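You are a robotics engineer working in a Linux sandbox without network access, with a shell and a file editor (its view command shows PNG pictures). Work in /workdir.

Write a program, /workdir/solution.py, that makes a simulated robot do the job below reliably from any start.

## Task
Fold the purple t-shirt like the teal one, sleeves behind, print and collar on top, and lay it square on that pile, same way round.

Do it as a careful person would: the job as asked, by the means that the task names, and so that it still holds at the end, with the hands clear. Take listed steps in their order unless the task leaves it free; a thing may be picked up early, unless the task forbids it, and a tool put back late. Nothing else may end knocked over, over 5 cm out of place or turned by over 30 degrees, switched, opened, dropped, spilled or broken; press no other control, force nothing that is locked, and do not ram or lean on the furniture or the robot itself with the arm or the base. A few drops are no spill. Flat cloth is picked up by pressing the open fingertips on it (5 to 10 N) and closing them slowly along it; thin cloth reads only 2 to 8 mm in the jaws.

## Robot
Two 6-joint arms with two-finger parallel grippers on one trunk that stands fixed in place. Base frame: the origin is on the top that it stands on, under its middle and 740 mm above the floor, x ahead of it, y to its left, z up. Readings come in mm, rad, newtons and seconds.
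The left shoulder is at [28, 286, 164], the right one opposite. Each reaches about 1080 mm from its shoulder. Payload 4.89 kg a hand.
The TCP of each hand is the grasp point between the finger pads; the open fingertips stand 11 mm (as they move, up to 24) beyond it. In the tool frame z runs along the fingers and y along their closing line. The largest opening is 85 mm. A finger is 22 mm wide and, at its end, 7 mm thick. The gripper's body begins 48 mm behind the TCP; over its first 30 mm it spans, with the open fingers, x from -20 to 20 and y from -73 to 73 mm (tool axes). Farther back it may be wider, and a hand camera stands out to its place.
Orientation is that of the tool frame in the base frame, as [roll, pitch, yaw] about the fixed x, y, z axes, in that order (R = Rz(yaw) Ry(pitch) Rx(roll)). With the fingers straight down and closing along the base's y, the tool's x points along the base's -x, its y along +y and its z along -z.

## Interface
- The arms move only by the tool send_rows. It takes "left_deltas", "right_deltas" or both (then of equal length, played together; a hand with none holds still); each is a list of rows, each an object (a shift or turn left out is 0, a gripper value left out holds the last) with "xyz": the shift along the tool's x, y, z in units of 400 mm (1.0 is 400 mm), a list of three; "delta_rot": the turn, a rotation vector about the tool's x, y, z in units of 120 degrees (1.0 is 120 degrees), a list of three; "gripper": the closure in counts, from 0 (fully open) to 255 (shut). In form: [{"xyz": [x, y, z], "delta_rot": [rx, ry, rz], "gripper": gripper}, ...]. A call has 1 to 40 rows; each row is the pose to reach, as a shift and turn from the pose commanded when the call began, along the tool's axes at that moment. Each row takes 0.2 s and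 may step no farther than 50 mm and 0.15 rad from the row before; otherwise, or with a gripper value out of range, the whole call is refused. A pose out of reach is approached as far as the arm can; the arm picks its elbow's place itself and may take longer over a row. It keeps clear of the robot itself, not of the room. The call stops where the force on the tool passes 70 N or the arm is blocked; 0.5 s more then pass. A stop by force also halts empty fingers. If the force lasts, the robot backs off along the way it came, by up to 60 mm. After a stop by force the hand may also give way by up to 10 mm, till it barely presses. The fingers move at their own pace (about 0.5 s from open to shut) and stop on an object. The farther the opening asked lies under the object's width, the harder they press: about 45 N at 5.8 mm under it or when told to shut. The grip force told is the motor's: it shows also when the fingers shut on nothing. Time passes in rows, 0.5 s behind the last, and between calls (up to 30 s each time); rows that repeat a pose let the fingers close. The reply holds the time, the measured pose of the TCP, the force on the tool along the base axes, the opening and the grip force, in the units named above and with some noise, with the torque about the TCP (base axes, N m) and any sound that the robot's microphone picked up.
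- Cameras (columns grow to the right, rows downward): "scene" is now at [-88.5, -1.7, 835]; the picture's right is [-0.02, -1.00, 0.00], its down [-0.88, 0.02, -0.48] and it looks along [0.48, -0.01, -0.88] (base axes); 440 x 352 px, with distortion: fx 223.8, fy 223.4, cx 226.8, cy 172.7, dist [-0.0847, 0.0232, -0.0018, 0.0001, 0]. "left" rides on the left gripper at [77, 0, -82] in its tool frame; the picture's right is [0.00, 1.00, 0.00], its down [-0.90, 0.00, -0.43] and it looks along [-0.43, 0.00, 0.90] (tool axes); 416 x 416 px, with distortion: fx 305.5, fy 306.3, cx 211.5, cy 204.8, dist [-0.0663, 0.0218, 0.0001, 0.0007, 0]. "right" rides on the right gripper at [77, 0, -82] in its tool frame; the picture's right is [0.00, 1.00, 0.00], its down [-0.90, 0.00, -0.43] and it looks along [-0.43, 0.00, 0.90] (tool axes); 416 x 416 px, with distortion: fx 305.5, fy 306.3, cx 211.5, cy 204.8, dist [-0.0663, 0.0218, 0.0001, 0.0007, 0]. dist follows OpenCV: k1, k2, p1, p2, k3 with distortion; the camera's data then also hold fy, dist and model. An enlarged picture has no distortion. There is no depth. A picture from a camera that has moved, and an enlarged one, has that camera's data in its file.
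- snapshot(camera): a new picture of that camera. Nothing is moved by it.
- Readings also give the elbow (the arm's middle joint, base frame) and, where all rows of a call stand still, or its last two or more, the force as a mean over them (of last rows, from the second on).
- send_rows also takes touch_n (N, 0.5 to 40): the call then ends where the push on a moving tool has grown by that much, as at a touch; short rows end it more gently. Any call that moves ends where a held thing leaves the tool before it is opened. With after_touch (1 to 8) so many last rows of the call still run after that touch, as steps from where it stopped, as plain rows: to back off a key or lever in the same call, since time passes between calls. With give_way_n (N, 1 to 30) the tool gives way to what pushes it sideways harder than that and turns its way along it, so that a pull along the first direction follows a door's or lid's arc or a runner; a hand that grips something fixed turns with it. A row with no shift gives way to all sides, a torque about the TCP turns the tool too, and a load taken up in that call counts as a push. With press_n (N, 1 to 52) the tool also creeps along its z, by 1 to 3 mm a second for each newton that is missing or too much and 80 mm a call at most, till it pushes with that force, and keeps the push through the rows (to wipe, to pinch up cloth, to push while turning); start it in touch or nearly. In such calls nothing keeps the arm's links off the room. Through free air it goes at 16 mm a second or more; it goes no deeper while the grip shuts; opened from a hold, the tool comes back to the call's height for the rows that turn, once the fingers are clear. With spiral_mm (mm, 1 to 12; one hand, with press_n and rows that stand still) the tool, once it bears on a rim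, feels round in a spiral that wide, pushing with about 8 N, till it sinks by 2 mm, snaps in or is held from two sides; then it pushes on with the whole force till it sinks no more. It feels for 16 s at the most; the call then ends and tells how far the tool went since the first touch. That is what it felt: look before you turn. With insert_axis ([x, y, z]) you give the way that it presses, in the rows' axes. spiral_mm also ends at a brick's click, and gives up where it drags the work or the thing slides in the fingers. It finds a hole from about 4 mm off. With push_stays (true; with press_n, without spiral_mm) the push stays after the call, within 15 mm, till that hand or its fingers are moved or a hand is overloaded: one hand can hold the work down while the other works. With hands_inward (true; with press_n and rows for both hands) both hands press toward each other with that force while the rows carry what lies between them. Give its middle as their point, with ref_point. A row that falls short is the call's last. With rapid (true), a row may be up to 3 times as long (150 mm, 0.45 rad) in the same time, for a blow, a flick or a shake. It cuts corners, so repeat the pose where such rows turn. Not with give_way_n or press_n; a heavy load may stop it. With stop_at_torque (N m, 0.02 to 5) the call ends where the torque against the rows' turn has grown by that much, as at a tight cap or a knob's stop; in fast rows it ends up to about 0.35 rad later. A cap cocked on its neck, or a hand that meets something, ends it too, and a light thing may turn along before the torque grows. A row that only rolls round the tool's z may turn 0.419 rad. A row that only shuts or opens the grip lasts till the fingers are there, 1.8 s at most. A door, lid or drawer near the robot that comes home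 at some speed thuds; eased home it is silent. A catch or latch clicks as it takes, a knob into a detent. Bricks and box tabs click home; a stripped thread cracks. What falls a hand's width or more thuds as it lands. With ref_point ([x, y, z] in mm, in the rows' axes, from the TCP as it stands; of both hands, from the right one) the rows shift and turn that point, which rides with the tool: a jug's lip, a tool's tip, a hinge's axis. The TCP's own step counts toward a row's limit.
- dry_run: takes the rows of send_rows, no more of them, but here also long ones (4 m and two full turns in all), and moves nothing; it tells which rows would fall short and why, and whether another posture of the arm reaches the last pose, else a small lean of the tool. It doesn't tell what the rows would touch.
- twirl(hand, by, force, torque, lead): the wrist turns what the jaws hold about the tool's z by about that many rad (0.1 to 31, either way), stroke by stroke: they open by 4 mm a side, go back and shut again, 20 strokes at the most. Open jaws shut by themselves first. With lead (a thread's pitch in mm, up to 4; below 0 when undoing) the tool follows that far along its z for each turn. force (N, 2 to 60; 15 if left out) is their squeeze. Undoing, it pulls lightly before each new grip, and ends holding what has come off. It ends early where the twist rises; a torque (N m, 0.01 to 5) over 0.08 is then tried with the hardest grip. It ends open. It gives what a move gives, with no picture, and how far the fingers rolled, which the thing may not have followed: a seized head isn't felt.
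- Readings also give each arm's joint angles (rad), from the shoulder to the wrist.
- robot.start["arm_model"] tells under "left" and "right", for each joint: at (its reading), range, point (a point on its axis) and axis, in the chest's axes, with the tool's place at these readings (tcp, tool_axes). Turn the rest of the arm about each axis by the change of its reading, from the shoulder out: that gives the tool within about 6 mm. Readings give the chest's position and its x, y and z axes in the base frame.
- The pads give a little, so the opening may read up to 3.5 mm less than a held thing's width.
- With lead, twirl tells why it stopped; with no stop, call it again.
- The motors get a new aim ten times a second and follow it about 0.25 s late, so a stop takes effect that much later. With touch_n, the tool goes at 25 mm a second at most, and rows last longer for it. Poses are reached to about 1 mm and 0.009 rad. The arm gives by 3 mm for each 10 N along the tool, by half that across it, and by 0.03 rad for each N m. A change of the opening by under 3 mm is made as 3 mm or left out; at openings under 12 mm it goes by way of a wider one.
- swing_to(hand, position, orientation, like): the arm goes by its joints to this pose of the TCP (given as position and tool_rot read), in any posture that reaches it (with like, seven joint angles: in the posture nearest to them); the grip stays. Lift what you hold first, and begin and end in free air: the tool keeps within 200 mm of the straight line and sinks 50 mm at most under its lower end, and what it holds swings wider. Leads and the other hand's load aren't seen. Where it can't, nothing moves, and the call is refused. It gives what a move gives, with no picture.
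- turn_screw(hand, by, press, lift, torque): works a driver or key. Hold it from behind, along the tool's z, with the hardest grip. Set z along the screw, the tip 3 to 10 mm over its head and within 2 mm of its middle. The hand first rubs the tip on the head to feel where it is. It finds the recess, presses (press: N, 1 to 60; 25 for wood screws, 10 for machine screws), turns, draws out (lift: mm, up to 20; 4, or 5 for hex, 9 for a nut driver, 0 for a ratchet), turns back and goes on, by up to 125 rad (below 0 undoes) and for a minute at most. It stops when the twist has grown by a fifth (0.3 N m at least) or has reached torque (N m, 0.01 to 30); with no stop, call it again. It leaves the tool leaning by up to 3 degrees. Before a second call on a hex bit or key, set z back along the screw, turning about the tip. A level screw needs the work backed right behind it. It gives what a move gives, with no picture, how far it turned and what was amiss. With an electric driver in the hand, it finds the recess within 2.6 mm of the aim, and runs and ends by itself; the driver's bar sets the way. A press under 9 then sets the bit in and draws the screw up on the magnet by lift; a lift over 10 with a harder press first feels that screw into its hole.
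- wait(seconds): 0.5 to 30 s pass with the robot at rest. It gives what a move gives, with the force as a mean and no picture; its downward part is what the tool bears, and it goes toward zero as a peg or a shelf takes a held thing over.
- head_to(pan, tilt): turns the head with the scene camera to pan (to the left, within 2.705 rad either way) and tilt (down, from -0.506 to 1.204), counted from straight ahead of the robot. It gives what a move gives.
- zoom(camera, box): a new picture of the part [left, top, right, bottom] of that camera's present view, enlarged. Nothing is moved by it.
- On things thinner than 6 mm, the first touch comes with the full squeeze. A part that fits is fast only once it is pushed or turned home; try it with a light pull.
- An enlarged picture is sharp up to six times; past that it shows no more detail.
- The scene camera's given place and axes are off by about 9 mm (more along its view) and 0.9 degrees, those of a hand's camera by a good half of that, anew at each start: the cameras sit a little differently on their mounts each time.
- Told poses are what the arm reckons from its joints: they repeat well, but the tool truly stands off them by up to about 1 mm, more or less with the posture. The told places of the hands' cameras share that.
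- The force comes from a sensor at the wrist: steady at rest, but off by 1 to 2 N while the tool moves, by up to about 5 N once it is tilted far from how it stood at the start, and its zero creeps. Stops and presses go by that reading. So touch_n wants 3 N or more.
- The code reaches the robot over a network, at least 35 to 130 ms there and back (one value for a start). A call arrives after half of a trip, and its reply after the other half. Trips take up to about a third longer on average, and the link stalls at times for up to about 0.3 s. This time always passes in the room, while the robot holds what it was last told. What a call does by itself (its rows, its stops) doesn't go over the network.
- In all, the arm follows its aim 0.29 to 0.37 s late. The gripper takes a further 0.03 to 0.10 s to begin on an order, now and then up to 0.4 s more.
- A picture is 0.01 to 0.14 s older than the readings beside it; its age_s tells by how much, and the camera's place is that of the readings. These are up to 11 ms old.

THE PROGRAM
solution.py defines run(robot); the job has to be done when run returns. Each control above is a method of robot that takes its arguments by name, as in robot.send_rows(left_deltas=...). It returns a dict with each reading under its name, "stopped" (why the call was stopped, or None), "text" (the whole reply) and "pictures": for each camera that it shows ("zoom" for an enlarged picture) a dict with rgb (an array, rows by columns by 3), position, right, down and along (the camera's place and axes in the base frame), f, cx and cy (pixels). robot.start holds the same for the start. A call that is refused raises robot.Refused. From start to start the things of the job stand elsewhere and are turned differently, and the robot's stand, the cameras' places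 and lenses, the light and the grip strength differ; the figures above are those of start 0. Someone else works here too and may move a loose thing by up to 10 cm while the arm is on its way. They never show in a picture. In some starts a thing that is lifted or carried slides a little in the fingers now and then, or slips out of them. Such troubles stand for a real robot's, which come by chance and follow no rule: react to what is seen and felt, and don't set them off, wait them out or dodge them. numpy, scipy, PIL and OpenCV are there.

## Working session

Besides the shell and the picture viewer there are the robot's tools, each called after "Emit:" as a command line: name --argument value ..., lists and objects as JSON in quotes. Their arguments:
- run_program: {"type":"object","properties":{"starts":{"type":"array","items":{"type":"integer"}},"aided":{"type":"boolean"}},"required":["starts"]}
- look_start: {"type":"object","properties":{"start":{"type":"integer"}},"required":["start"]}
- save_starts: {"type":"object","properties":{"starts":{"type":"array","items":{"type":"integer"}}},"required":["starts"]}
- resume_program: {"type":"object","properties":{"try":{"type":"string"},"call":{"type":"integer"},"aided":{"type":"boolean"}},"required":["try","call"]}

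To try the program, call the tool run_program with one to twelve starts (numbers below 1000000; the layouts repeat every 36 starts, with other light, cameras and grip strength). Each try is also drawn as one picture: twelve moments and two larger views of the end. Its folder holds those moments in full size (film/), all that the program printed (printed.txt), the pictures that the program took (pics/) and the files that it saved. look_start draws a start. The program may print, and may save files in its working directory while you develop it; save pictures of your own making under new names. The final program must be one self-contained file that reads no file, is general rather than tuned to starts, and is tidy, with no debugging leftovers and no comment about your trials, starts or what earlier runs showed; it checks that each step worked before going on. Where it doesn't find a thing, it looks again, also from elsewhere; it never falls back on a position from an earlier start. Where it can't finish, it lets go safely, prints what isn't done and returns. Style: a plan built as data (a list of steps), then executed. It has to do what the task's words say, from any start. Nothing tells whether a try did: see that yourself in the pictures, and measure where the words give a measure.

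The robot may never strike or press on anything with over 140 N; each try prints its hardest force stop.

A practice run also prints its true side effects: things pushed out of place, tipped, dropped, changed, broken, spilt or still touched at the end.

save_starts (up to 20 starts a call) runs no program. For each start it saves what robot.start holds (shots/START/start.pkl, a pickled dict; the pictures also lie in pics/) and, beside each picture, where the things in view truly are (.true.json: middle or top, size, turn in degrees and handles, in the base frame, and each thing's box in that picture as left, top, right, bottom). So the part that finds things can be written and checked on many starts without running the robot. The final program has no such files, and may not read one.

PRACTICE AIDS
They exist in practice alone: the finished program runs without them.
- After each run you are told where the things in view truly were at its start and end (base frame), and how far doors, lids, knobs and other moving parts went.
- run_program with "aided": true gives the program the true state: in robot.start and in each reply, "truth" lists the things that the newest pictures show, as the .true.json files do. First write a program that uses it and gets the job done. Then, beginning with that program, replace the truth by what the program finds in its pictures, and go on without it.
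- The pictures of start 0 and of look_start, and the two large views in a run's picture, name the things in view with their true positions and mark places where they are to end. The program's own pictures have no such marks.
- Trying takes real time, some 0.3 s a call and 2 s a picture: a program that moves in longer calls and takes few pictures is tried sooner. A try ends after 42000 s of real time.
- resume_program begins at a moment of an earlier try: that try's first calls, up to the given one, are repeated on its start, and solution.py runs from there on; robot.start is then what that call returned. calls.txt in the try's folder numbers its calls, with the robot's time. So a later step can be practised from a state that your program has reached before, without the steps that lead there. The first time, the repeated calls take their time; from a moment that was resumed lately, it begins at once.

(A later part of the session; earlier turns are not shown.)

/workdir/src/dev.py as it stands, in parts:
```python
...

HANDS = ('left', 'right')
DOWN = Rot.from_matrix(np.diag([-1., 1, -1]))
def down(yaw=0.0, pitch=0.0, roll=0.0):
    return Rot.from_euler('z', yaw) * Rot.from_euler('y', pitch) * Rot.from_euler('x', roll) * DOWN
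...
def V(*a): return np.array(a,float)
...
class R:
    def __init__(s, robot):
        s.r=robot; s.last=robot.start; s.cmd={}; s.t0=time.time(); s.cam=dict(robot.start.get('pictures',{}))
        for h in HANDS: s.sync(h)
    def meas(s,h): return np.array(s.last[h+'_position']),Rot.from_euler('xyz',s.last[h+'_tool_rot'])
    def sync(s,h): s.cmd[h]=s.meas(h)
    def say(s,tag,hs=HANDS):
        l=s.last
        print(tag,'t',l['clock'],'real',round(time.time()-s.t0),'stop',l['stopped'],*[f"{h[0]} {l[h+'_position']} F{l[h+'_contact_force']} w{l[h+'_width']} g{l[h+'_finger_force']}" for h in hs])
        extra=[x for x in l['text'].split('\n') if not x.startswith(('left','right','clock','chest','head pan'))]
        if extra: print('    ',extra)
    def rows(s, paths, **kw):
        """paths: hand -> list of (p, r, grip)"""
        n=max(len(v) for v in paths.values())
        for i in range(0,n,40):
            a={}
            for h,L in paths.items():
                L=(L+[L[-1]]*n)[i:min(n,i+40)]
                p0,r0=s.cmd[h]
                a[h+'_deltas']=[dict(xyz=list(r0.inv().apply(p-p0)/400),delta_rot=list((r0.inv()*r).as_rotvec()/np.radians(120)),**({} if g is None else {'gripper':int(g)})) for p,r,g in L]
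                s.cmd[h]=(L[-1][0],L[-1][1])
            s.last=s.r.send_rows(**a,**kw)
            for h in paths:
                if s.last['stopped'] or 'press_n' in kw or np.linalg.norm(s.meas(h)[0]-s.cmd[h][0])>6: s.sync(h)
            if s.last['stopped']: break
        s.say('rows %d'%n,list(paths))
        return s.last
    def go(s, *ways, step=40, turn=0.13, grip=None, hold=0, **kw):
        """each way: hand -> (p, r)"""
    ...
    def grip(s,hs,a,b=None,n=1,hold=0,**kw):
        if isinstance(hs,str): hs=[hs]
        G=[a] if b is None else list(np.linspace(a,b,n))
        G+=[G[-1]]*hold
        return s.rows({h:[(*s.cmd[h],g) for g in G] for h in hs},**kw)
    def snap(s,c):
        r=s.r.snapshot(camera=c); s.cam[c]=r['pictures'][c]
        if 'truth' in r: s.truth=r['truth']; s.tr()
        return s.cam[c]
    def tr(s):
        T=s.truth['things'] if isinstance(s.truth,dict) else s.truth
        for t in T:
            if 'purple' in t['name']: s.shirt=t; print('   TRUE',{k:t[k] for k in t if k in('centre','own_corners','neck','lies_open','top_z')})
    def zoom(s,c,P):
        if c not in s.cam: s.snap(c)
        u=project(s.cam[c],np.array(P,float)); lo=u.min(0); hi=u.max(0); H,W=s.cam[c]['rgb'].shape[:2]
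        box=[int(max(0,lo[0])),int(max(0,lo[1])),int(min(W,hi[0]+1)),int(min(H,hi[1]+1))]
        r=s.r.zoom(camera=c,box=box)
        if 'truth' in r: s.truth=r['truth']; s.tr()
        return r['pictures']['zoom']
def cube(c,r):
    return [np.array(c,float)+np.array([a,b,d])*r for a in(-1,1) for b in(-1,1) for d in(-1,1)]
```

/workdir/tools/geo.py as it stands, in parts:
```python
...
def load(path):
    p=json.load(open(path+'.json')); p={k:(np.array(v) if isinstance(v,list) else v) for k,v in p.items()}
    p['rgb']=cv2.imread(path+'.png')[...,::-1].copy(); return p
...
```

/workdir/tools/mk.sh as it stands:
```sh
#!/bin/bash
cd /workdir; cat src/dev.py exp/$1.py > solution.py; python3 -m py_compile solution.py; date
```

View /workdir/view/a.png

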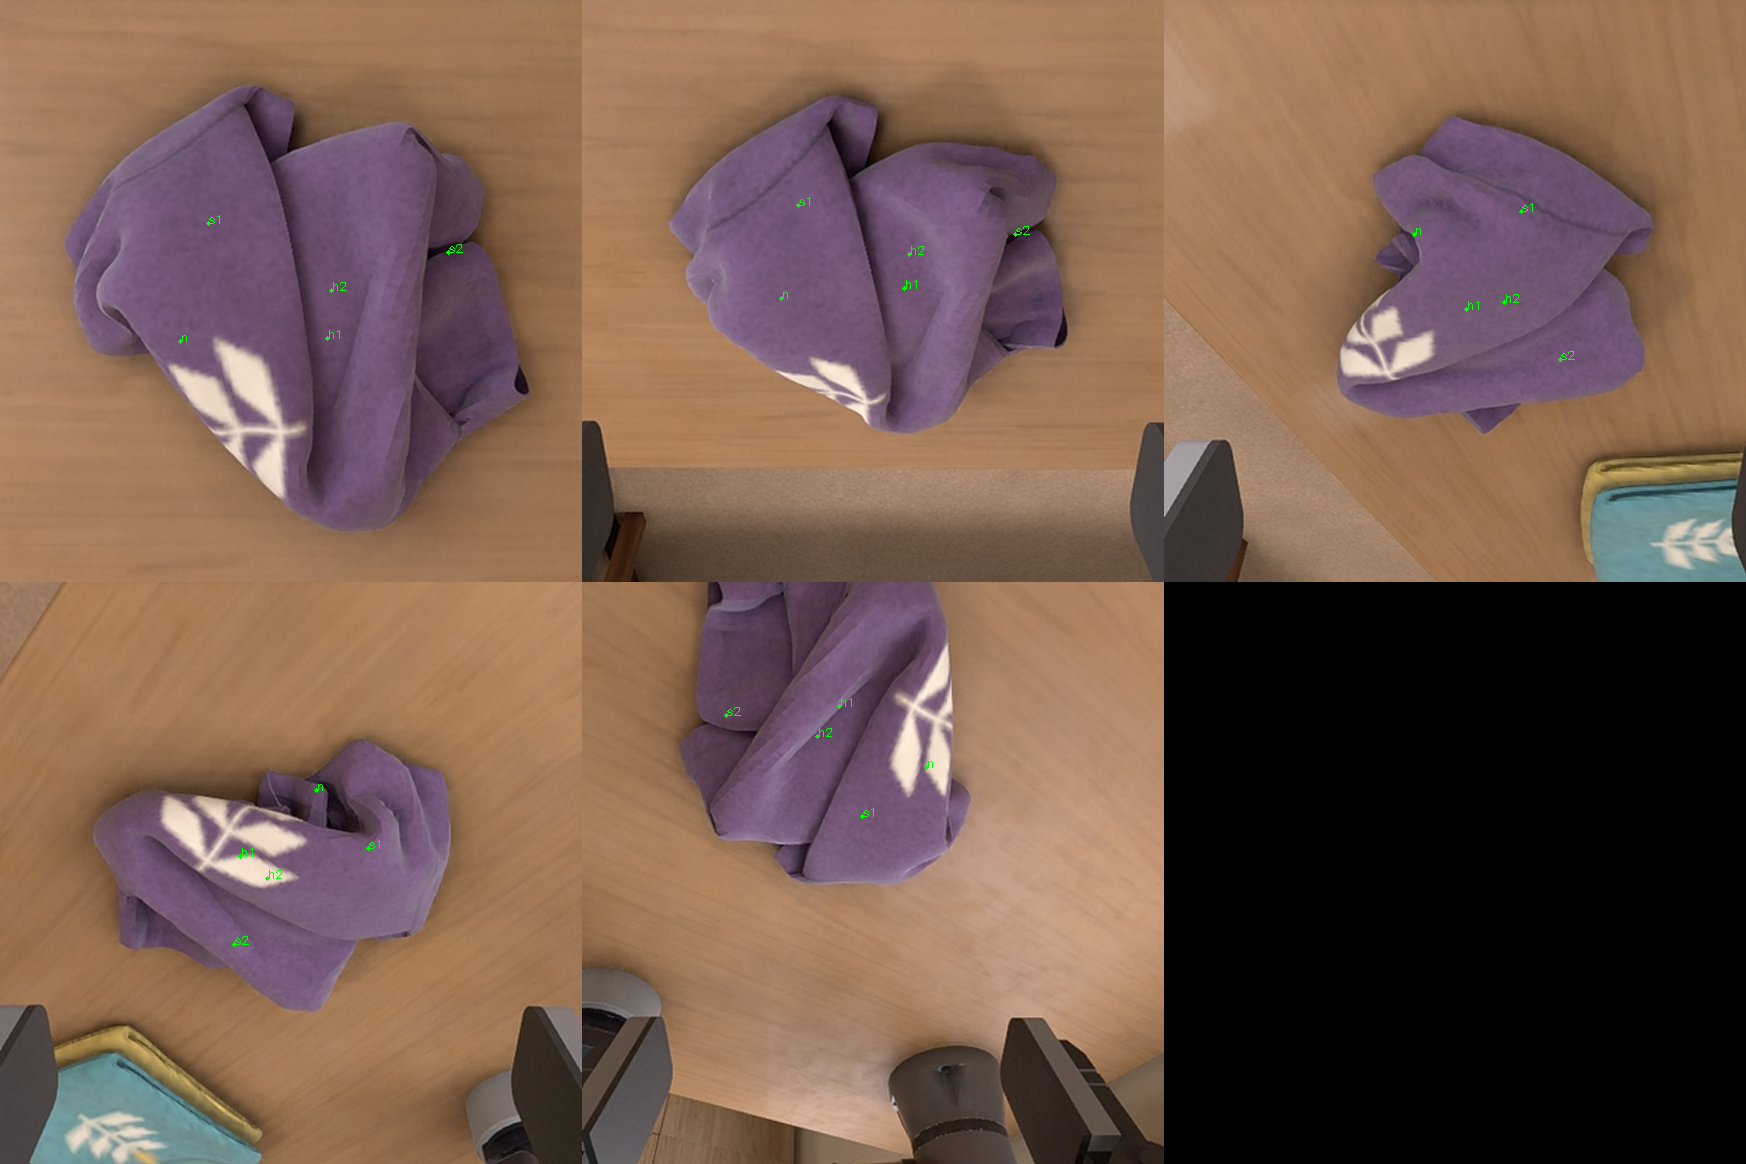

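```bash
cd /workdir; cat >> src/dev.py <<'E'

class Chain:
    """Kinematics of one arm."""
    USED=[0,1,3,4,5,6]
    def __init__(s, model, chest):
        u=s.USED
        s.at=np.array(model['at'])[u]; s.lim=np.array(model['range'])[u]
        s.pt=np.array(model['point'])[u]+chest; ax=np.array(model['axis'])[u]; s.ax=ax/np.linalg.norm(ax,axis=1)[:,None]
        s.tcp=np.array(model['tcp'])+chest; s.rot=Rot.from_matrix(np.array(model['tool_axes']).T).as_matrix()
    def fk(s,q):
        Rs=Rot.from_rotvec(s.ax*(q-s.at)[:,None]).as_matrix()
        Rm=np.eye(3); t=np.zeros(3); P=np.empty((6,3)); A=np.empty((6,3))
        for i in range(6):
            P[i]=Rm@s.pt[i]+t; A[i]=Rm@s.ax[i]
            Rm=Rm@Rs[i]; t=P[i]-Rm@s.pt[i]
        return Rm@s.tcp+t,Rm@s.rot,P,A
    def ik(s,p,r,q):
        Rg=r.as_matrix(); q=q.copy()
        for _ in range(30):
            t,Rm,P,A=s.fk(q)
            e=np.r_[p-t,300*Rot.from_matrix(Rg@Rm.T).as_rotvec()]
            if np.abs(e).max()<0.5: return q
            J=np.r_[np.cross(A,t-P).T,300*A.T]
            d=J.T@np.linalg.solve(J@J.T+25*np.eye(6),e)
            q+=d*min(1,0.4/np.abs(d).max())
        return None
def aim(az,el,spin=0.0):
    """tool pointing at azimuth az, el below horizontal; camera underneath"""
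    return Rot.from_euler('z',az)*Rot.from_euler('y',el-np.pi/2)*DOWN*Rot.from_euler('z',spin)
E
python3 - <<'E'
exec(open('src/dev.py').read())
import pickle
d=pickle.load(open('shots/0/start.pkl','rb'))
np.set_printoptions(precision=2,suppress=True,linewidth=150)
C={h:Chain(d['arm_model'][h],V(0,0,164)) for h in HANDS}
def t(h,p,r):
    c=C[h]; q=c.at.copy(); p0,R0,_,_=c.fk(q); r0=Rot.from_matrix(R0); rv=(r0.inv()*r).as_rotvec()
    for k in np.linspace(0,1,20):
        q=c.ik(p0+(V(*p)-p0)*k,r0*Rot.from_rotvec(rv*k),q)
        if q is None: print(h,p,'FAIL',k); return
    print(h,p,r.apply([0,0,1]),q,'LIM' if ((q<c.lim[:,0])|(q>c.lim[:,1])).any() else '',c.fk(q)[2][2:5].round().tolist())
t('right',[347.6,-78.8,250.5],down(0,0.44))
for z in (550,600,650): t('right',[300,-50,z],aim(1.2,np.pi/2))
for el in (0.8,0.4,0):
  for z in (100,200,400,750,850): t('right',[300,-50,z],aim(1.2,el))
for az in (0,0.5,1.57,2.0): t('right',[300,-50,750],aim(az,0.3))
for az in (0,0.5,1.57,2.0): t('right',[300,-50,150],aim(az,0.6))
for p in ([200,-400,20],[300,-400,20],[250,-300,20],[150,-250,20],[50,-200,20],[150,100,20],[200,300,60]): t('right',p,down(0))
E
```

```text
right [347.6, -78.8, 250.5] [-0.43  0.   -0.9 ] [0.46 0.06 1.72 1.38 1.38 0.42]  [[79.0, -403.0, 588.0], [424.0, -233.0, 508.0], [368.0, -119.0, 508.0]]
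right [300, -50, 550] [ 0.  0. -1.] [ 0.69 -0.04  1.06  1.03  1.57 -0.51]  [[44.0, -424.0, 589.0], [303.0, -212.0, 792.0], [222.0, -114.0, 792.0]]
right [300, -50, 600] [ 0.  0. -1.] [ 0.69  0.05  0.82  0.87  1.57 -0.51]  [[72.0, -401.0, 589.0], [303.0, -212.0, 842.0], [223.0, -113.0, 842.0]]
right [300, -50, 650] [ 0.  0. -1.] [ 0.69  0.19  0.46  0.66  1.57 -0.51]  [[118.0, -363.0, 581.0], [303.0, -212.0, 892.0], [223.0, -113.0, 892.0]]
right [300, -50, 100] [ 0.25  0.65 -0.72] [ 0.37  0.07  2.73  3.38  1.03 -0.67]  [[84.0, -403.0, 588.0], [207.0, -356.0, 219.0], [161.0, -237.0, 219.0]]
right [300, -50, 200] [ 0.25  0.65 -0.72] [ 0.37 -0.35  2.6   2.82  1.03 -0.67]  [[-80.0, -466.0, 563.0], [207.0, -356.0, 319.0], [161.0, -237.0, 319.0]]
right [300, -50, 400] [ 0.25  0.65 -0.72] [ 0.37 -0.58  2.15  2.15  1.03 -0.67]  [[-160.0, -497.0, 520.0], [206.0, -356.0, 519.0], [161.0, -238.0, 519.0]]
right [300, -50, 750] [ 0.25  0.65 -0.72] [ 0.37 -0.24  0.97  1.31  1.03 -0.67]  [[-37.0, -450.0, 577.0], [207.0, -356.0, 869.0], [161.0, -237.0, 869.0]]
right [300, -50, 850] FAIL 1.0
right [300, -50, 100] [ 0.33  0.86 -0.39] [ 0.16  0.78  2.84  4.49  0.66 -0.58]  [[354.0, -364.0, 466.0], [177.0, -394.0, 117.0], [156.0, -268.0, 117.0]]
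right [300, -50, 200] [ 0.33  0.86 -0.39] [ 0.16 -0.01  2.83  3.7   0.66 -0.58]  [[54.0, -414.0, 589.0], [177.0, -394.0, 217.0], [156.0, -268.0, 217.0]]
right [300, -50, 400] [ 0.33  0.86 -0.39] [ 0.16 -0.67  2.45  2.65  0.66 -0.58]  [[-202.0, -456.0, 497.0], [177.0, -394.0, 417.0], [156.0, -268.0, 417.0]]
right [300, -50, 750] [ 0.33  0.86 -0.39] [ 0.16 -0.49  1.44  1.83  0.66 -0.58]  [[-138.0, -446.0, 539.0], [177.0, -394.0, 767.0], [156.0, -268.0, 767.0]]
right [300, -50, 850] [ 0.33  0.86 -0.39] [ 0.16 -0.32  1.02  1.58  0.66 -0.58]  [[-72.0, -435.0, 568.0], [177.0, -394.0, 867.0], [156.0, -268.0, 867.0]]
right [300, -50, 100] [ 0.36  0.93 -0.  ] [0.07 1.21 2.58 5.36 0.44 0.  ] LIM [[457.0, -387.0, 313.0], [221.0, -402.0, 0.0], [212.0, -276.0, 0.0]]
right [300, -50, 200] [ 0.36  0.93 -0.  ] [0.07 0.77 2.72 5.07 0.44 0.  ] LIM [[356.0, -393.0, 468.0], [221.0, -402.0, 100.0], [212.0, -276.0, 100.0]]
right [300, -50, 400] [ 0.36  0.93 -0.  ] [ 0.07 -0.29  2.62  3.91  0.44  0.  ]  [[-62.0, -421.0, 571.0], [221.0, -402.0, 300.0], [212.0, -276.0, 300.0]]
right [300, -50, 750] [ 0.36  0.93 -0.  ] [ 0.07 -0.52  1.79  2.84  0.44  0.  ]  [[-152.0, -427.0, 532.0], [221.0, -402.0, 650.0], [212.0, -276.0, 650.0]]
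right [300, -50, 850] [ 0.36  0.93 -0.  ] [ 0.07 -0.43  1.46  2.61  0.44  0.  ]  [[-116.0, -425.0, 551.0], [221.0, -402.0, 750.0], [212.0, -276.0, 750.0]]
right [300, -50, 750] [ 0.96  0.   -0.3 ] [ 1.18 -0.18  1.32  2.04  2.65  0.62]  [[25.0, -487.0, 582.0], [162.0, -157.0, 744.0], [45.0, -108.0, 744.0]]
right [300, -50, 750] [ 0.84  0.46 -0.3 ] [ 0.89 -0.39  1.51  2.37  1.94  0.12]  [[-46.0, -540.0, 558.0], [176.0, -265.0, 727.0], [77.0, -186.0, 727.0]]
right [300, -50, 750] [ 0.    0.96 -0.3 ] [ 0.02 -0.37  1.24  0.93  0.3  -1.5 ]  [[-95.0, -416.0, 560.0], [203.0, -410.0, 815.0], [200.0, -283.0, 815.0]]
right [300, -50, 750] [-0.4   0.87 -0.3 ] [ 0.08  0.09  0.57 -0.18  0.46 -2.47]  [[99.0, -410.0, 587.0], [339.0, -392.0, 896.0], [330.0, -265.0, 896.0]]
right [300, -50, 150] [ 0.83  0.   -0.56] [1.09 0.2  2.47 3.26 2.39 0.83]  [[93.0, -340.0, 580.0], [175.0, -182.0, 231.0], [62.0, -124.0, 231.0]]
right [300, -50, 150] [ 0.72  0.4  -0.56] [0.84 0.18 2.67 3.8  1.85 0.2 ]  [[107.0, -357.0, 582.0], [180.0, -274.0, 206.0], [86.0, -190.0, 206.0]]
right [300, -50, 150] [ 0.    0.83 -0.56] [ 0.14 -0.15  2.67  2.72  0.62 -1.32]  [[-6.0, -422.0, 584.0], [221.0, -390.0, 266.0], [203.0, -264.0, 266.0]]
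right [300, -50, 150] [-0.34  0.75 -0.56] [ 0.16 -0.08  2.39  1.94  0.65 -2.02]  [[26.0, -418.0, 588.0], [312.0, -372.0, 323.0], [291.0, -247.0, 323.0]]
right [200, -400, 20] [ 0.  0. -1.] [-1.1  -1.65  2.88  1.23  1.57 -1.1 ] LIM [[-125.0, -39.0, 130.0], [42.0, -368.0, 262.0], [155.0, -311.0, 262.0]]
right [300, -400, 20] [ 0.  0. -1.] [-0.51 -0.37  2.81  2.43  1.57 -0.51]  [[-72.0, -339.0, 560.0], [151.0, -463.0, 262.0], [213.0, -352.0, 262.0]]
right [250, -300, 20] [ 0.  0. -1.] [-0.08 -0.47  2.84  2.37  1.57 -0.08]  [[-133.0, -398.0, 542.0], [141.0, -419.0, 262.0], [150.0, -292.0, 262.0]]
right [150, -250, 20] [ 0.  0. -1.] [ 0.31 -0.76  2.9   2.13  1.57  0.31] LIM [[-222.0, -504.0, 471.0], [94.0, -402.0, 262.0], [55.0, -281.0, 262.0]]
right [50, -200, 20] [ 0.  0. -1.] [ 0.96 -0.51  2.85  2.34  1.57  0.96]  [[-64.0, -585.0, 536.0], [97.0, -355.0, 262.0], [-7.0, -282.0, 262.0]]
right [150, 100, 20] [ 0.  0. -1.] [1.14 0.37 2.06 2.43 1.57 1.14]  [[118.0, -276.0, 560.0], [224.0, -44.0, 262.0], [109.0, 9.0, 262.0]]
right [200, 300, 60] [ 0.  0. -1.] [1.19 0.71 1.36 2.06 1.57 1.19]  [[155.0, -161.0, 488.0], [282.0, 160.0, 302.0], [163.0, 207.0, 302.0]]
```

```bash
cd /workdir; cat > exp/e3.py <<'E'
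OTHER={'left':'right','right':'left'}; SG={'left':-1,'right':1}
def w2g(w): return int(round(255*(1-w/85)))
def look(r,h):
    r.snap('scene'); c=np.array(r.shirt['centre']); r.zoom('scene',cube(c,10)+[V(330,-50+a,z) for a in(-220,220) for z in (100,800)])
    r.snap(h)
def take(r,h,P,top):
    """h takes the hanging point P, the other lets go, h goes up"""
    o=OTHER[h]; q=aim(SG[h]*1.0,0.6); z=q.apply([0,0,1]); zh=z*V(1,1,0); zh/=np.linalg.norm(zh)
    r.go({h:(P-zh*90,q)},{h:(P+zh*8,q),'step':30},grip=0,step=49)
    r.snap(h)
    r.grip(h,255,hold=2)
    r.snap(h)
    if r.last[h+'_width']<1.0: print('MISSED'); return False
    if not top: return True
    po,qo=r.cmd[o]
    r.go({o:(po+V(0,-SG[o]*100,-100),None),h:(P+V(0,-SG[h]*50,100),None)},step=49)
    r.grip(o,0,hold=1)
    r.go({o:(V(330,-SG[o]*300,600),None),h:(V(330,-50,450),None)},{o:(V(300,-SG[o]*230,330),aim(SG[o]*1.2,0.6)),h:(V(330,-50,780),None)},step=49,hold=2)
    return True
def run(robot):
    r=R(robot); r.truth=robot.start['truth']; r.tr()
    c=np.array(r.shirt['centre']); n=np.array(r.shirt['neck'])-c
    th=np.arctan2(n[1],n[0])-np.arctan2(-55,25); T=Rot.from_euler('z',th)
    k={348:0,293:1,359:2,295:3}[int(c[0])]
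    P,yaw,z=[(V(368,42,0),1.57,26),(V(262,-92,0),0,30),(V(440,-20,0),0,45),(V(322,-155,0),0.6,30)][k]
    P=c*V(1,1,0)+T.apply(P-V(348,-59,0)); yaw+=th
    robot.head_to(pan=-0.1,tilt=0.65)
    r.go({'right':(P+V(0,0,100),down(yaw)),'left':(V(300,230,330),aim(-1.2,0.6))},{'right':(P+V(0,0,z+4),None),'step':35},grip={'right':w2g(45),'left':0},step=49)
    r.snap('right')
    r.grip('right',w2g(45),255,5,hold=1,press_n=7)
    r.go({'right':(P+V(0,0,200),None)},{'right':(V(330,-50,780),aim(1.0,0.6))},step=49,hold=2)
    h='left'
    for i in range(3):
        look(r,h)
        C=np.array(r.shirt['own_corners']); j=int(C[:,2].argmin()); print('lowest',j)
        if i and held<2:
            j=1-held
            if take(r,h,C[j]+V(0,0,8),False):
                o=OTHER[h]
                r.go({h:(V(330,-50-SG[h]*130,600),None),o:(V(330,-50-SG[o]*130,600),None)},step=49,hold=2)
                r.snap('scene'); r.zoom('scene',[V(330,-50+a,z) for a in(-300,300) for z in (100,650)])
            break
        if not take(r,h,C[j]+V(0,0,22),True): break
        held=j; h=OTHER[h]
E
tools/mk.sh e3
```

```text
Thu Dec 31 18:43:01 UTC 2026
```

Emit:
run_program --starts '[0,1,8,11]' --aided true

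```text
start 0: the program ran to its end; ended at 15 s after 12 calls; force stops 0; side effects: none; picture: runs/007_start0/film.png
truly, at the start (base frame, mm): purple t-shirt middle [348.0, -59.0, 24.0], its own corners (two of the hem, then the upper outer ends) [[372.0, -40.0, 1.0], [347.0, -38.0, 1.0], [313.0, -101.0, 1.0], [328.0, 21.0, 7.0]], the middle of its top edge [373.0, -114.0, 10.0], 23% lying open; folded teal t-shirt middle [256.0, 260.0, 31.0], turned 77.0 degrees; folded yellow t-shirt middle [257.0, 259.0, 10.0], turned 75.0 degrees
truly, at the end (base frame, mm): purple t-shirt middle [348.0, -59.0, 24.0], its own corners (two of the hem, then the upper outer ends) [[372.0, -40.0, 1.0], [347.0, -38.0, 1.0], [313.0, -101.0, 1.0], [328.0, 21.0, 7.0]], the middle of its top edge [373.0, -114.0, 10.0], 23% lying open; folded teal t-shirt middle [256.0, 260.0, 31.0], turned 77.0 degrees; folded yellow t-shirt middle [257.0, 259.0, 10.0], turned 75.0 degrees
   TRUE {'centre': [348.0, -59.0, 24.0], 'top_z': 68.0, 'own_corners': [[372.0, -40.0, 1.0], [347.0, -38.0, 1.0], [313.0, -101.0, 1.0], [328.0, 21.0, 7.0]], 'lies_open': 0.23, 'neck': [373.0, -114.0, 10.0]}
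rows 15 t 4.6 real 2 stop None l [322.1, 225.1, 330.7] F[4.5, 0.7, -2.4] w85.2 g0.1 r [377.2, 19.5, 118.4] F[-0.2, -0.3, -0.8] w45.3 g0.1
   TRUE {'centre': [348.0, -59.0, 24.0], 'top_z': 68.0, 'own_corners': [[372.0, -40.0, 1.0], [347.0, -38.0, 1.0], [313.0, -101.0, 1.0], [328.0, 21.0, 7.0]], 'lies_open': 0.23, 'neck': [373.0, -114.0, 10.0]}
rows 6 t 6.8 real 4 stop None r [377.1, 19.1, 109.8] F[0.4, -0.2, -0.4] w0.0 g36.2
rows 17 t 10.9 real 7 stop None r [330.0, -49.5, 780.5] F[2.4, -0.4, -1.5] w0.0 g36.9
   TRUE {'centre': [348.0, -59.0, 24.0], 'top_z': 68.0, 'own_corners': [[372.0, -40.0, 1.0], [347.0, -38.0, 1.0], [313.0, -101.0, 1.0], [328.0, 21.0, 7.0]], 'lies_open': 0.23, 'neck': [373.0, -114.0, 10.0]}
   TRUE {'centre': [348.0, -59.0, 24.0], 'top_z': 68.0, 'own_corners': [[372.0, -40.0, 1.0], [347.0, -38.0, 1.0], [313.0, -101.0, 1.0], [328.0, 21.0, 7.0]], 'lies_open': 0.23, 'neck': [373.0, -114.0, 10.0]}
   TRUE {'centre': [348.0, -59.0, 24.0], 'top_z': 68.0, 'own_corners': [[372.0, -40.0, 1.0], [347.0, -38.0, 1.0], [313.0, -101.0, 1.0], [328.0, 21.0, 7.0]], 'lies_open': 0.23, 'neck': [373.0, -114.0, 10.0]}
lowest 0
rows 12 t 12.7 real 10 stop None l [321.4, 145.6, 202.1] F[4.0, 1.0, -2.1] w85.2 g0.1
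   TRUE {'centre': [348.0, -59.0, 24.0], 'top_z': 68.0, 'own_corners': [[372.0, -40.0, 1.0], [347.0, -38.0, 1.0], [313.0, -101.0, 1.0], [328.0, 21.0, 7.0]], 'lies_open': 0.23, 'neck': [373.0, -114.0, 10.0]}
rows 3 t 14.5 real 11 stop None l [321.4, 145.6, 201.9] F[4.0, 1.0, -2.2] w0.0 g32.6
   TRUE {'centre': [348.0, -59.0, 24.0], 'top_z': 68.0, 'own_corners': [[372.0, -40.0, 1.0], [347.0, -38.0, 1.0], [313.0, -101.0, 1.0], [328.0, 21.0, 7.0]], 'lies_open': 0.23, 'neck': [373.0, -114.0, 10.0]}
MISSED

start 1: the program ran to its end; ended at 17 s after 12 calls; force stops 0; side effects: none; picture: runs/007_start1/film.png
truly, at the start (base frame, mm): purple t-shirt middle [293.0, -31.0, 24.0], its own corners (two of the hem, then the upper outer ends) [[324.0, -30.0, 1.0], [304.0, -14.0, 1.0], [241.0, -45.0, 1.0], [324.0, 45.0, 7.0]], the middle of its top edge [282.0, -91.0, 10.0], 24% lying open; folded teal t-shirt middle [305.0, 244.0, 31.0], turned 109.0 degrees; folded yellow t-shirt middle [307.0, 238.0, 10.0], turned 106.0 degrees
truly, at the end (base frame, mm): purple t-shirt middle [293.0, -31.0, 24.0], its own corners (two of the hem, then the upper outer ends) [[324.0, -30.0, 1.0], [304.0, -14.0, 1.0], [241.0, -45.0, 1.0], [324.0, 45.0, 7.0]], the middle of its top edge [282.0, -91.0, 10.0], 24% lying open; folded teal t-shirt middle [305.0, 244.0, 31.0], turned 109.0 degrees; folded yellow t-shirt middle [307.0, 238.0, 10.0], turned 106.0 degrees
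   TRUE {'centre': [293.0, -31.0, 24.0], 'top_z': 68.0, 'own_corners': [[324.0, -30.0, 1.0], [304.0, -14.0, 1.0], [241.0, -45.0, 1.0], [324.0, 45.0, 7.0]], 'lies_open': 0.24, 'neck': [282.0, -91.0, 10.0]}
rows 14 t 4.6 real 2 stop None l [326.9, 231.4, 325.0] F[0.0, -1.0, -2.4] w85.0 g0.0 r [236.4, -36.9, 113.3] F[0.2, -0.2, 0.3] w45.2 g0.1
   TRUE {'centre': [293.0, -31.0, 24.0], 'top_z': 68.0, 'own_corners': [[324.0, -30.0, 1.0], [304.0, -14.0, 1.0], [241.0, -45.0, 1.0], [324.0, 45.0, 7.0]], 'lies_open': 0.24, 'neck': [282.0, -91.0, 10.0]}
rows 6 t 7.6 real 5 stop None r [236.5, -37.0, 103.9] F[0.1, 0.0, 0.4] w0.0 g27.2
rows 19 t 12.2 real 8 stop None r [330.2, -50.3, 780.0] F[4.1, -0.5, 1.3] w0.0 g26.6
   TRUE {'centre': [293.0, -31.0, 24.0], 'top_z': 68.0, 'own_corners': [[324.0, -30.0, 1.0], [304.0, -14.0, 1.0], [241.0, -45.0, 1.0], [324.0, 45.0, 7.0]], 'lies_open': 0.24, 'neck': [282.0, -91.0, 10.0]}
   TRUE {'centre': [293.0, -31.0, 24.0], 'top_z': 68.0, 'own_corners': [[324.0, -30.0, 1.0], [304.0, -14.0, 1.0], [241.0, -45.0, 1.0], [324.0, 45.0, 7.0]], 'lies_open': 0.24, 'neck': [282.0, -91.0, 10.0]}
   TRUE {'centre': [293.0, -31.0, 24.0], 'top_z': 68.0, 'own_corners': [[324.0, -30.0, 1.0], [304.0, -14.0, 1.0], [241.0, -45.0, 1.0], [324.0, 45.0, 7.0]], 'lies_open': 0.24, 'neck': [282.0, -91.0, 10.0]}
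lowest 0
rows 12 t 14.2 real 10 stop None l [305.6, 155.0, 201.2] F[-0.2, -0.9, -1.7] w85.0 g0.0
   TRUE {'centre': [293.0, -31.0, 24.0], 'top_z': 68.0, 'own_corners': [[324.0, -30.0, 1.0], [304.0, -14.0, 1.0], [241.0, -45.0, 1.0], [324.0, 45.0, 7.0]], 'lies_open': 0.24, 'neck': [282.0, -91.0, 10.0]}
rows 3 t 16.4 real 12 stop None l [305.5, 155.0, 200.9] F[-0.7, -0.5, -1.9] w0.0 g26.0
   TRUE {'centre': [293.0, -31.0, 24.0], 'top_z': 68.0, 'own_corners': [[324.0, -30.0, 1.0], [304.0, -14.0, 1.0], [241.0, -45.0, 1.0], [324.0, 45.0, 7.0]], 'lies_open': 0.24, 'neck': [282.0, -91.0, 10.0]}
MISSED

start 8: the program ran to its end; ended at 15 s after 12 calls; force stops 0; side effects: none; picture: runs/007_start8/film.png
truly, at the start (base frame, mm): purple t-shirt middle [359.0, -54.0, 24.0], its own corners (two of the hem, then the upper outer ends) [[388.0, -47.0, 1.0], [366.0, -35.0, 1.0], [310.0, -78.0, 1.0], [373.0, 27.0, 7.0]], the middle of its top edge [359.0, -115.0, 10.0], 23% lying open; folded teal t-shirt middle [283.0, 285.0, 31.0], turned 70.0 degrees
truly, at the end (base frame, mm): purple t-shirt middle [359.0, -54.0, 24.0], its own corners (two of the hem, then the upper outer ends) [[388.0, -47.0, 1.0], [366.0, -35.0, 1.0], [310.0, -78.0, 1.0], [373.0, 27.0, 7.0]], the middle of its top edge [359.0, -115.0, 10.0], 23% lying open; folded teal t-shirt middle [283.0, 285.0, 31.0], turned 70.0 degrees; folded yellow t-shirt middle [284.0, 278.0, 10.0], turned 67.0 degrees
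   TRUE {'centre': [359.0, -54.0, 24.0], 'top_z': 68.0, 'own_corners': [[388.0, -47.0, 1.0], [366.0, -35.0, 1.0], [310.0, -78.0, 1.0], [373.0, 27.0, 7.0]], 'lies_open': 0.23, 'neck': [359.0, -115.0, 10.0]}
rows 14 t 4.5 real 2 stop None l [319.2, 218.9, 328.9] F[0.0, -3.5, 0.4] w85.2 g0.2 r [458.8, -56.2, 99.9] F[-0.3, 0.2, 0.3] w45.2 g0.0
   TRUE {'centre': [359.0, -54.0, 24.0], 'top_z': 68.0, 'own_corners': [[388.0, -47.0, 1.0], [366.0, -35.0, 1.0], [310.0, -78.0, 1.0], [373.0, 27.0, 7.0]], 'lies_open': 0.23, 'neck': [359.0, -115.0, 10.0]}
rows 6 t 7.3 real 4 stop None r [458.6, -56.4, 88.0] F[0.2, 0.0, 0.6] w0.0 g18.8
rows 18 t 11.5 real 7 stop None r [330.5, -48.7, 780.3] F[-0.3, 0.6, 0.9] w0.0 g19.0
   TRUE {'centre': [359.0, -54.0, 24.0], 'top_z': 68.0, 'own_corners': [[388.0, -47.0, 1.0], [366.0, -35.0, 1.0], [310.0, -78.0, 1.0], [373.0, 27.0, 7.0]], 'lies_open': 0.23, 'neck': [359.0, -115.0, 10.0]}
   TRUE {'centre': [359.0, -54.0, 24.0], 'top_z': 68.0, 'own_corners': [[388.0, -47.0, 1.0], [366.0, -35.0, 1.0], [310.0, -78.0, 1.0], [373.0, 27.0, 7.0]], 'lies_open': 0.23, 'neck': [359.0, -115.0, 10.0]}
   TRUE {'centre': [359.0, -54.0, 24.0], 'top_z': 68.0, 'own_corners': [[388.0, -47.0, 1.0], [366.0, -35.0, 1.0], [310.0, -78.0, 1.0], [373.0, 27.0, 7.0]], 'lies_open': 0.23, 'neck': [359.0, -115.0, 10.0]}
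lowest 0
rows 12 t 13.3 real 10 stop None l [326.9, 138.2, 200.9] F[0.4, -3.0, 1.2] w85.2 g0.1
   TRUE {'centre': [359.0, -54.0, 24.0], 'top_z': 68.0, 'own_corners': [[388.0, -47.0, 1.0], [366.0, -35.0, 1.0], [310.0, -78.0, 1.0], [373.0, 27.0, 7.0]], 'lies_open': 0.23, 'neck': [359.0, -115.0, 10.0]}
rows 3 t 15.3 real 11 stop None l [326.9, 138.5, 201.2] F[0.4, -2.8, 1.1] w0.0 g17.2
   TRUE {'centre': [359.0, -54.0, 24.0], 'top_z': 68.0, 'own_corners': [[388.0, -47.0, 1.0], [366.0, -35.0, 1.0], [310.0, -78.0, 1.0], [373.0, 27.0, 7.0]], 'lies_open': 0.23, 'neck': [359.0, -115.0, 10.0]}
MISSED

start 11: the program ran to its end; ended at 15 s after 12 calls; force stops 0; side effects: none; picture: runs/007_start11/film.png
truly, at the start (base frame, mm): purple t-shirt middle [295.0, -89.0, 24.0], its own corners (two of the hem, then the upper outer ends) [[325.0, -85.0, 1.0], [304.0, -71.0, 1.0], [244.0, -108.0, 1.0], [318.0, -10.0, 7.0]], the middle of its top edge [289.0, -150.0, 10.0], 24% lying open; folded teal t-shirt middle [265.0, 300.0, 31.0], turned 70.0 degrees; folded yellow t-shirt middle [267.0, 293.0, 10.0], turned 67.0 degrees
truly, at the end (base frame, mm): purple t-shirt middle [295.0, -89.0, 24.0], its own corners (two of the hem, then the upper outer ends) [[325.0, -85.0, 1.0], [304.0, -71.0, 1.0], [244.0, -108.0, 1.0], [318.0, -10.0, 7.0]], the middle of its top edge [289.0, -150.0, 10.0], 24% lying open; folded teal t-shirt middle [265.0, 300.0, 31.0], turned 70.0 degrees; folded yellow t-shirt middle [267.0, 293.0, 10.0], turned 67.0 degrees
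   TRUE {'centre': [295.0, -89.0, 24.0], 'top_z': 68.0, 'own_corners': [[325.0, -85.0, 1.0], [304.0, -71.0, 1.0], [244.0, -108.0, 1.0], [318.0, -10.0, 7.0]], 'lies_open': 0.24, 'neck': [289.0, -150.0, 10.0]}
rows 14 t 4.5 real 2 stop None l [322.1, 224.4, 327.5] F[4.1, -1.4, -0.8] w85.3 g0.0 r [224.0, -159.4, 99.7] F[0.3, -0.3, 0.0] w45.1 g0.1
   TRUE {'centre': [295.0, -89.0, 24.0], 'top_z': 68.0, 'own_corners': [[325.0, -85.0, 1.0], [304.0, -71.0, 1.0], [244.0, -108.0, 1.0], [318.0, -10.0, 7.0]], 'lies_open': 0.24, 'neck': [289.0, -150.0, 10.0]}
rows 6 t 7.3 real 4 stop None r [224.3, -159.5, 88.4] F[0.3, -0.1, 0.4] w0.0 g28.6
rows 18 t 11.6 real 8 stop None r [331.7, -48.4, 779.6] F[-1.0, -0.8, 0.4] w0.0 g28.8
   TRUE {'centre': [295.0, -89.0, 24.0], 'top_z': 68.0, 'own_corners': [[325.0, -85.0, 1.0], [304.0, -71.0, 1.0], [244.0, -108.0, 1.0], [318.0, -10.0, 7.0]], 'lies_open': 0.24, 'neck': [289.0, -150.0, 10.0]}
   TRUE {'centre': [295.0, -89.0, 24.0], 'top_z': 68.0, 'own_corners': [[325.0, -85.0, 1.0], [304.0, -71.0, 1.0], [244.0, -108.0, 1.0], [318.0, -10.0, 7.0]], 'lies_open': 0.24, 'neck': [289.0, -150.0, 10.0]}
   TRUE {'centre': [295.0, -89.0, 24.0], 'top_z': 68.0, 'own_corners': [[325.0, -85.0, 1.0], [304.0, -71.0, 1.0], [244.0, -108.0, 1.0], [318.0, -10.0, 7.0]], 'lies_open': 0.24, 'neck': [289.0, -150.0, 10.0]}
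lowest 0
rows 12 t 13.3 real 10 stop None l [303.7, 133.9, 209.4] F[3.9, -1.2, -0.5] w85.3 g0.1
   TRUE {'centre': [295.0, -89.0, 24.0], 'top_z': 68.0, 'own_corners': [[325.0, -85.0, 1.0], [304.0, -71.0, 1.0], [244.0, -108.0, 1.0], [318.0, -10.0, 7.0]], 'lies_open': 0.24, 'neck': [289.0, -150.0, 10.0]}
rows 3 t 15.1 real 12 stop None l [303.8, 134.1, 209.4] F[3.9, -0.9, -0.4] w0.0 g30.1
   TRUE {'centre': [295.0, -89.0, 24.0], 'top_z': 68.0, 'own_corners': [[325.0, -85.0, 1.0], [304.0, -71.0, 1.0], [244.0, -108.0, 1.0], [318.0, -10.0, 7.0]], 'lies_open': 0.24, 'neck': [289.0, -150.0, 10.0]}
MISSED
```

```bash
cd /workdir; ls -lat --time-style=full-iso runs | head
```

```text
total 40
drwxr-xr-x  4 agent agent 4096 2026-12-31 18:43:26.666377861 +0000 007_start11
drwxr-xr-x  4 agent agent 4096 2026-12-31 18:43:26.290377877 +0000 007_start1
drwxr-xr-x  4 agent agent 4096 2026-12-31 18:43:25.970377890 +0000 007_start8
drwxr-xr-x  4 agent agent 4096 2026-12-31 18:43:25.518377910 +0000 007_start0
drwxr-xr-x 10 agent agent 4096 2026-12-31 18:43:09.406378598 +0000 .
drwxr-xr-x  4 agent agent 4096 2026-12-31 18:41:16.662383415 +0000 006_start0
drwxr-xr-x  4 agent agent 4096 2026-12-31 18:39:54.626386919 +0000 005_start0
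drwxr-xr-x 11 agent agent 4096 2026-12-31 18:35:06.378399233 +0000 ..
drwxr-xr-x  4 agent agent 4096 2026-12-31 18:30:46.682410328 +0000 004_start0
```

```bash
cd /workdir; cat > tools/mock.py <<'E'
"""Kinematics-only stand-in for the robot: flags rows that break limits."""
import sys,pickle,json,copy,numpy as np
from scipy.spatial.transform import Rotation as Rot
exec(open('/workdir/src/dev.py').read())
class Mock:
    class Refused(Exception): pass
    def __init__(s,n):
        s.start=pickle.load(open(f'/workdir/shots/{n}/start.pkl','rb'))
        s.start['truth']=json.load(open(f'/workdir/shots/{n}/pics/000_scene.true.json'))
        s.C={h:Chain(s.start['arm_model'][h],V(0,0,164)) for h in HANDS}
        s.q={h:s.C[h].at.copy() for h in HANDS}; s.st=copy.deepcopy(s.start); s.t=0
        s.pose={h:(np.array(s.st[h+'_position']),Rot.from_euler('xyz',s.st[h+'_tool_rot'])) for h in HANDS}
    def rep(s):
        for h in HANDS:
            s.st[h+'_position']=list(s.pose[h][0].round(1)); s.st[h+'_tool_rot']=list(s.pose[h][1].as_euler('xyz')); s.st[h+'_width']=4.0
            s.st[h+'_joint angles']=list(np.insert(s.q[h],2,0))
        s.st['clock']=round(s.t,1); s.st['text']=''; s.st['pictures']['zoom']=s.st['pictures']['scene']
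        return dict(s.st)
    def send_rows(s,**k):
        n=0
        for h in HANDS:
            L=k.get(h+'_deltas')
            if not L: continue
            p0,r0=s.pose[h]; pp,rp=p0,r0; n=len(L); assert n<=40; f=3 if k.get('rapid') else 1
            for i,row in enumerate(L):
                p=p0+r0.apply(np.array(row['xyz'])*400); r=r0*Rot.from_rotvec(np.array(row['delta_rot'])*np.radians(120))
                if np.linalg.norm(p-pp)>50.01*f or (rp.inv()*r).magnitude()>0.1501*f: print('!!STEP',h,i,np.linalg.norm(p-pp),(rp.inv()*r).magnitude())
                q=s.C[h].ik(p,r,s.q[h])
                if q is None: print('!!IK',h,i,p.round()); break
                if ((q<s.C[h].lim[:,0]+.02)|(q>s.C[h].lim[:,1]-.02)).any(): print('!!LIM',h,i,p.round(),q.round(2))
                if np.abs(q-s.q[h]).max()>0.6*f: print('!!FAST',h,i,p.round(),(q-s.q[h]).round(2))
                s.q[h]=q; pp,rp=p,r
            s.pose[h]=(p,r)
        s.t+=0.2*n+0.65
        return s.rep()
    def __getattr__(s,a): return lambda **k: s.rep()
if __name__=='__main__':
    for n in sys.argv[1:]:
        g={'__name__':'sol'}; exec(open('/workdir/solution.py').read(),g); g['run'](Mock(int(n)))
E
python3 - <<'E'
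import re
s=open('src/dev.py').read()
s=s.replace("HANDS = (","_out=open('log.txt','w')\ndef log(*a): print(*a,file=_out,flush=True)\nHANDS = (",1)
s=s.replace("        print(tag,","        log(tag,").replace("print('    ',extra)","log('    ',extra)").replace("print('   TRUE'","log('   TRUE'")
s=s.replace("            for h in paths:\n                if s.last['stopped'] or","            for h in paths:\n                if np.linalg.norm(s.meas(h)[0]-s.cmd[h][0])>12 and 'press_n' not in kw: print('SHORT',h,s.last['clock'],s.cmd[h][0].round(),s.last[h+'_position'],s.last['stopped'])\n                if s.last['stopped'] or")
open('src/dev.py','w').write(s)
s=open('exp/e3.py').read()
s=s.replace("V(300,230,330),aim(-1.2,0.6)","V(440,130,330),aim(-1.2,0.6)").replace("V(300,-SG[o]*230,330),aim(SG[o]*1.2,0.6)","V(450,-SG[o]*200,400),aim(SG[o]*1.4,0.6)").replace("V(330,-SG[o]*300,600)","V(430,-SG[o]*220,600)").replace("330,-50","370,-20")
s=s.replace("C=np.array(r.shirt['own_corners']);","C=np.array(r.shirt['own_corners']); C=C if C[:,2].min()>60 else np.array([[370,-20,220.],[370,-20,420],[370,-20,420],[370,-20,420]]);")
open('exp/e3.py','w').write(s)
E
tools/mk.sh e3; python3 tools/mock.py 0 11; tail -3 log.txt | cut -c1-200
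```

```text
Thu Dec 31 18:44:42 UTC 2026
lowest 0
lowest 0
lowest 0
lowest 0
     ['']
   TRUE {'centre': [295.0, -89.0, 24.0], 'top_z': 68.0, 'own_corners': [[325.0, -85.0, 1.0], [304.0, -71.0, 1.0], [244.0, -108.0, 1.0], [318.0, -10.0, 7.0]], 'lies_open': 0.24, 'neck': [289.0, -150.0,
   TRUE {'centre': [295.0, -89.0, 24.0], 'top_z': 68.0, 'own_corners': [[325.0, -85.0, 1.0], [304.0, -71.0, 1.0], [244.0, -108.0, 1.0], [318.0, -10.0, 7.0]], 'lies_open': 0.24, 'neck': [289.0, -150.0,
```

```bash
cd /workdir; sed -i 's/k={348:0,293:1,359:2,295:3}/k={348:0,293:1,359:2,295:3,338:0,340:1,366:2,387:3}/' exp/e3.py; tools/mk.sh e3
```

```text
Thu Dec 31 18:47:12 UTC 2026
```

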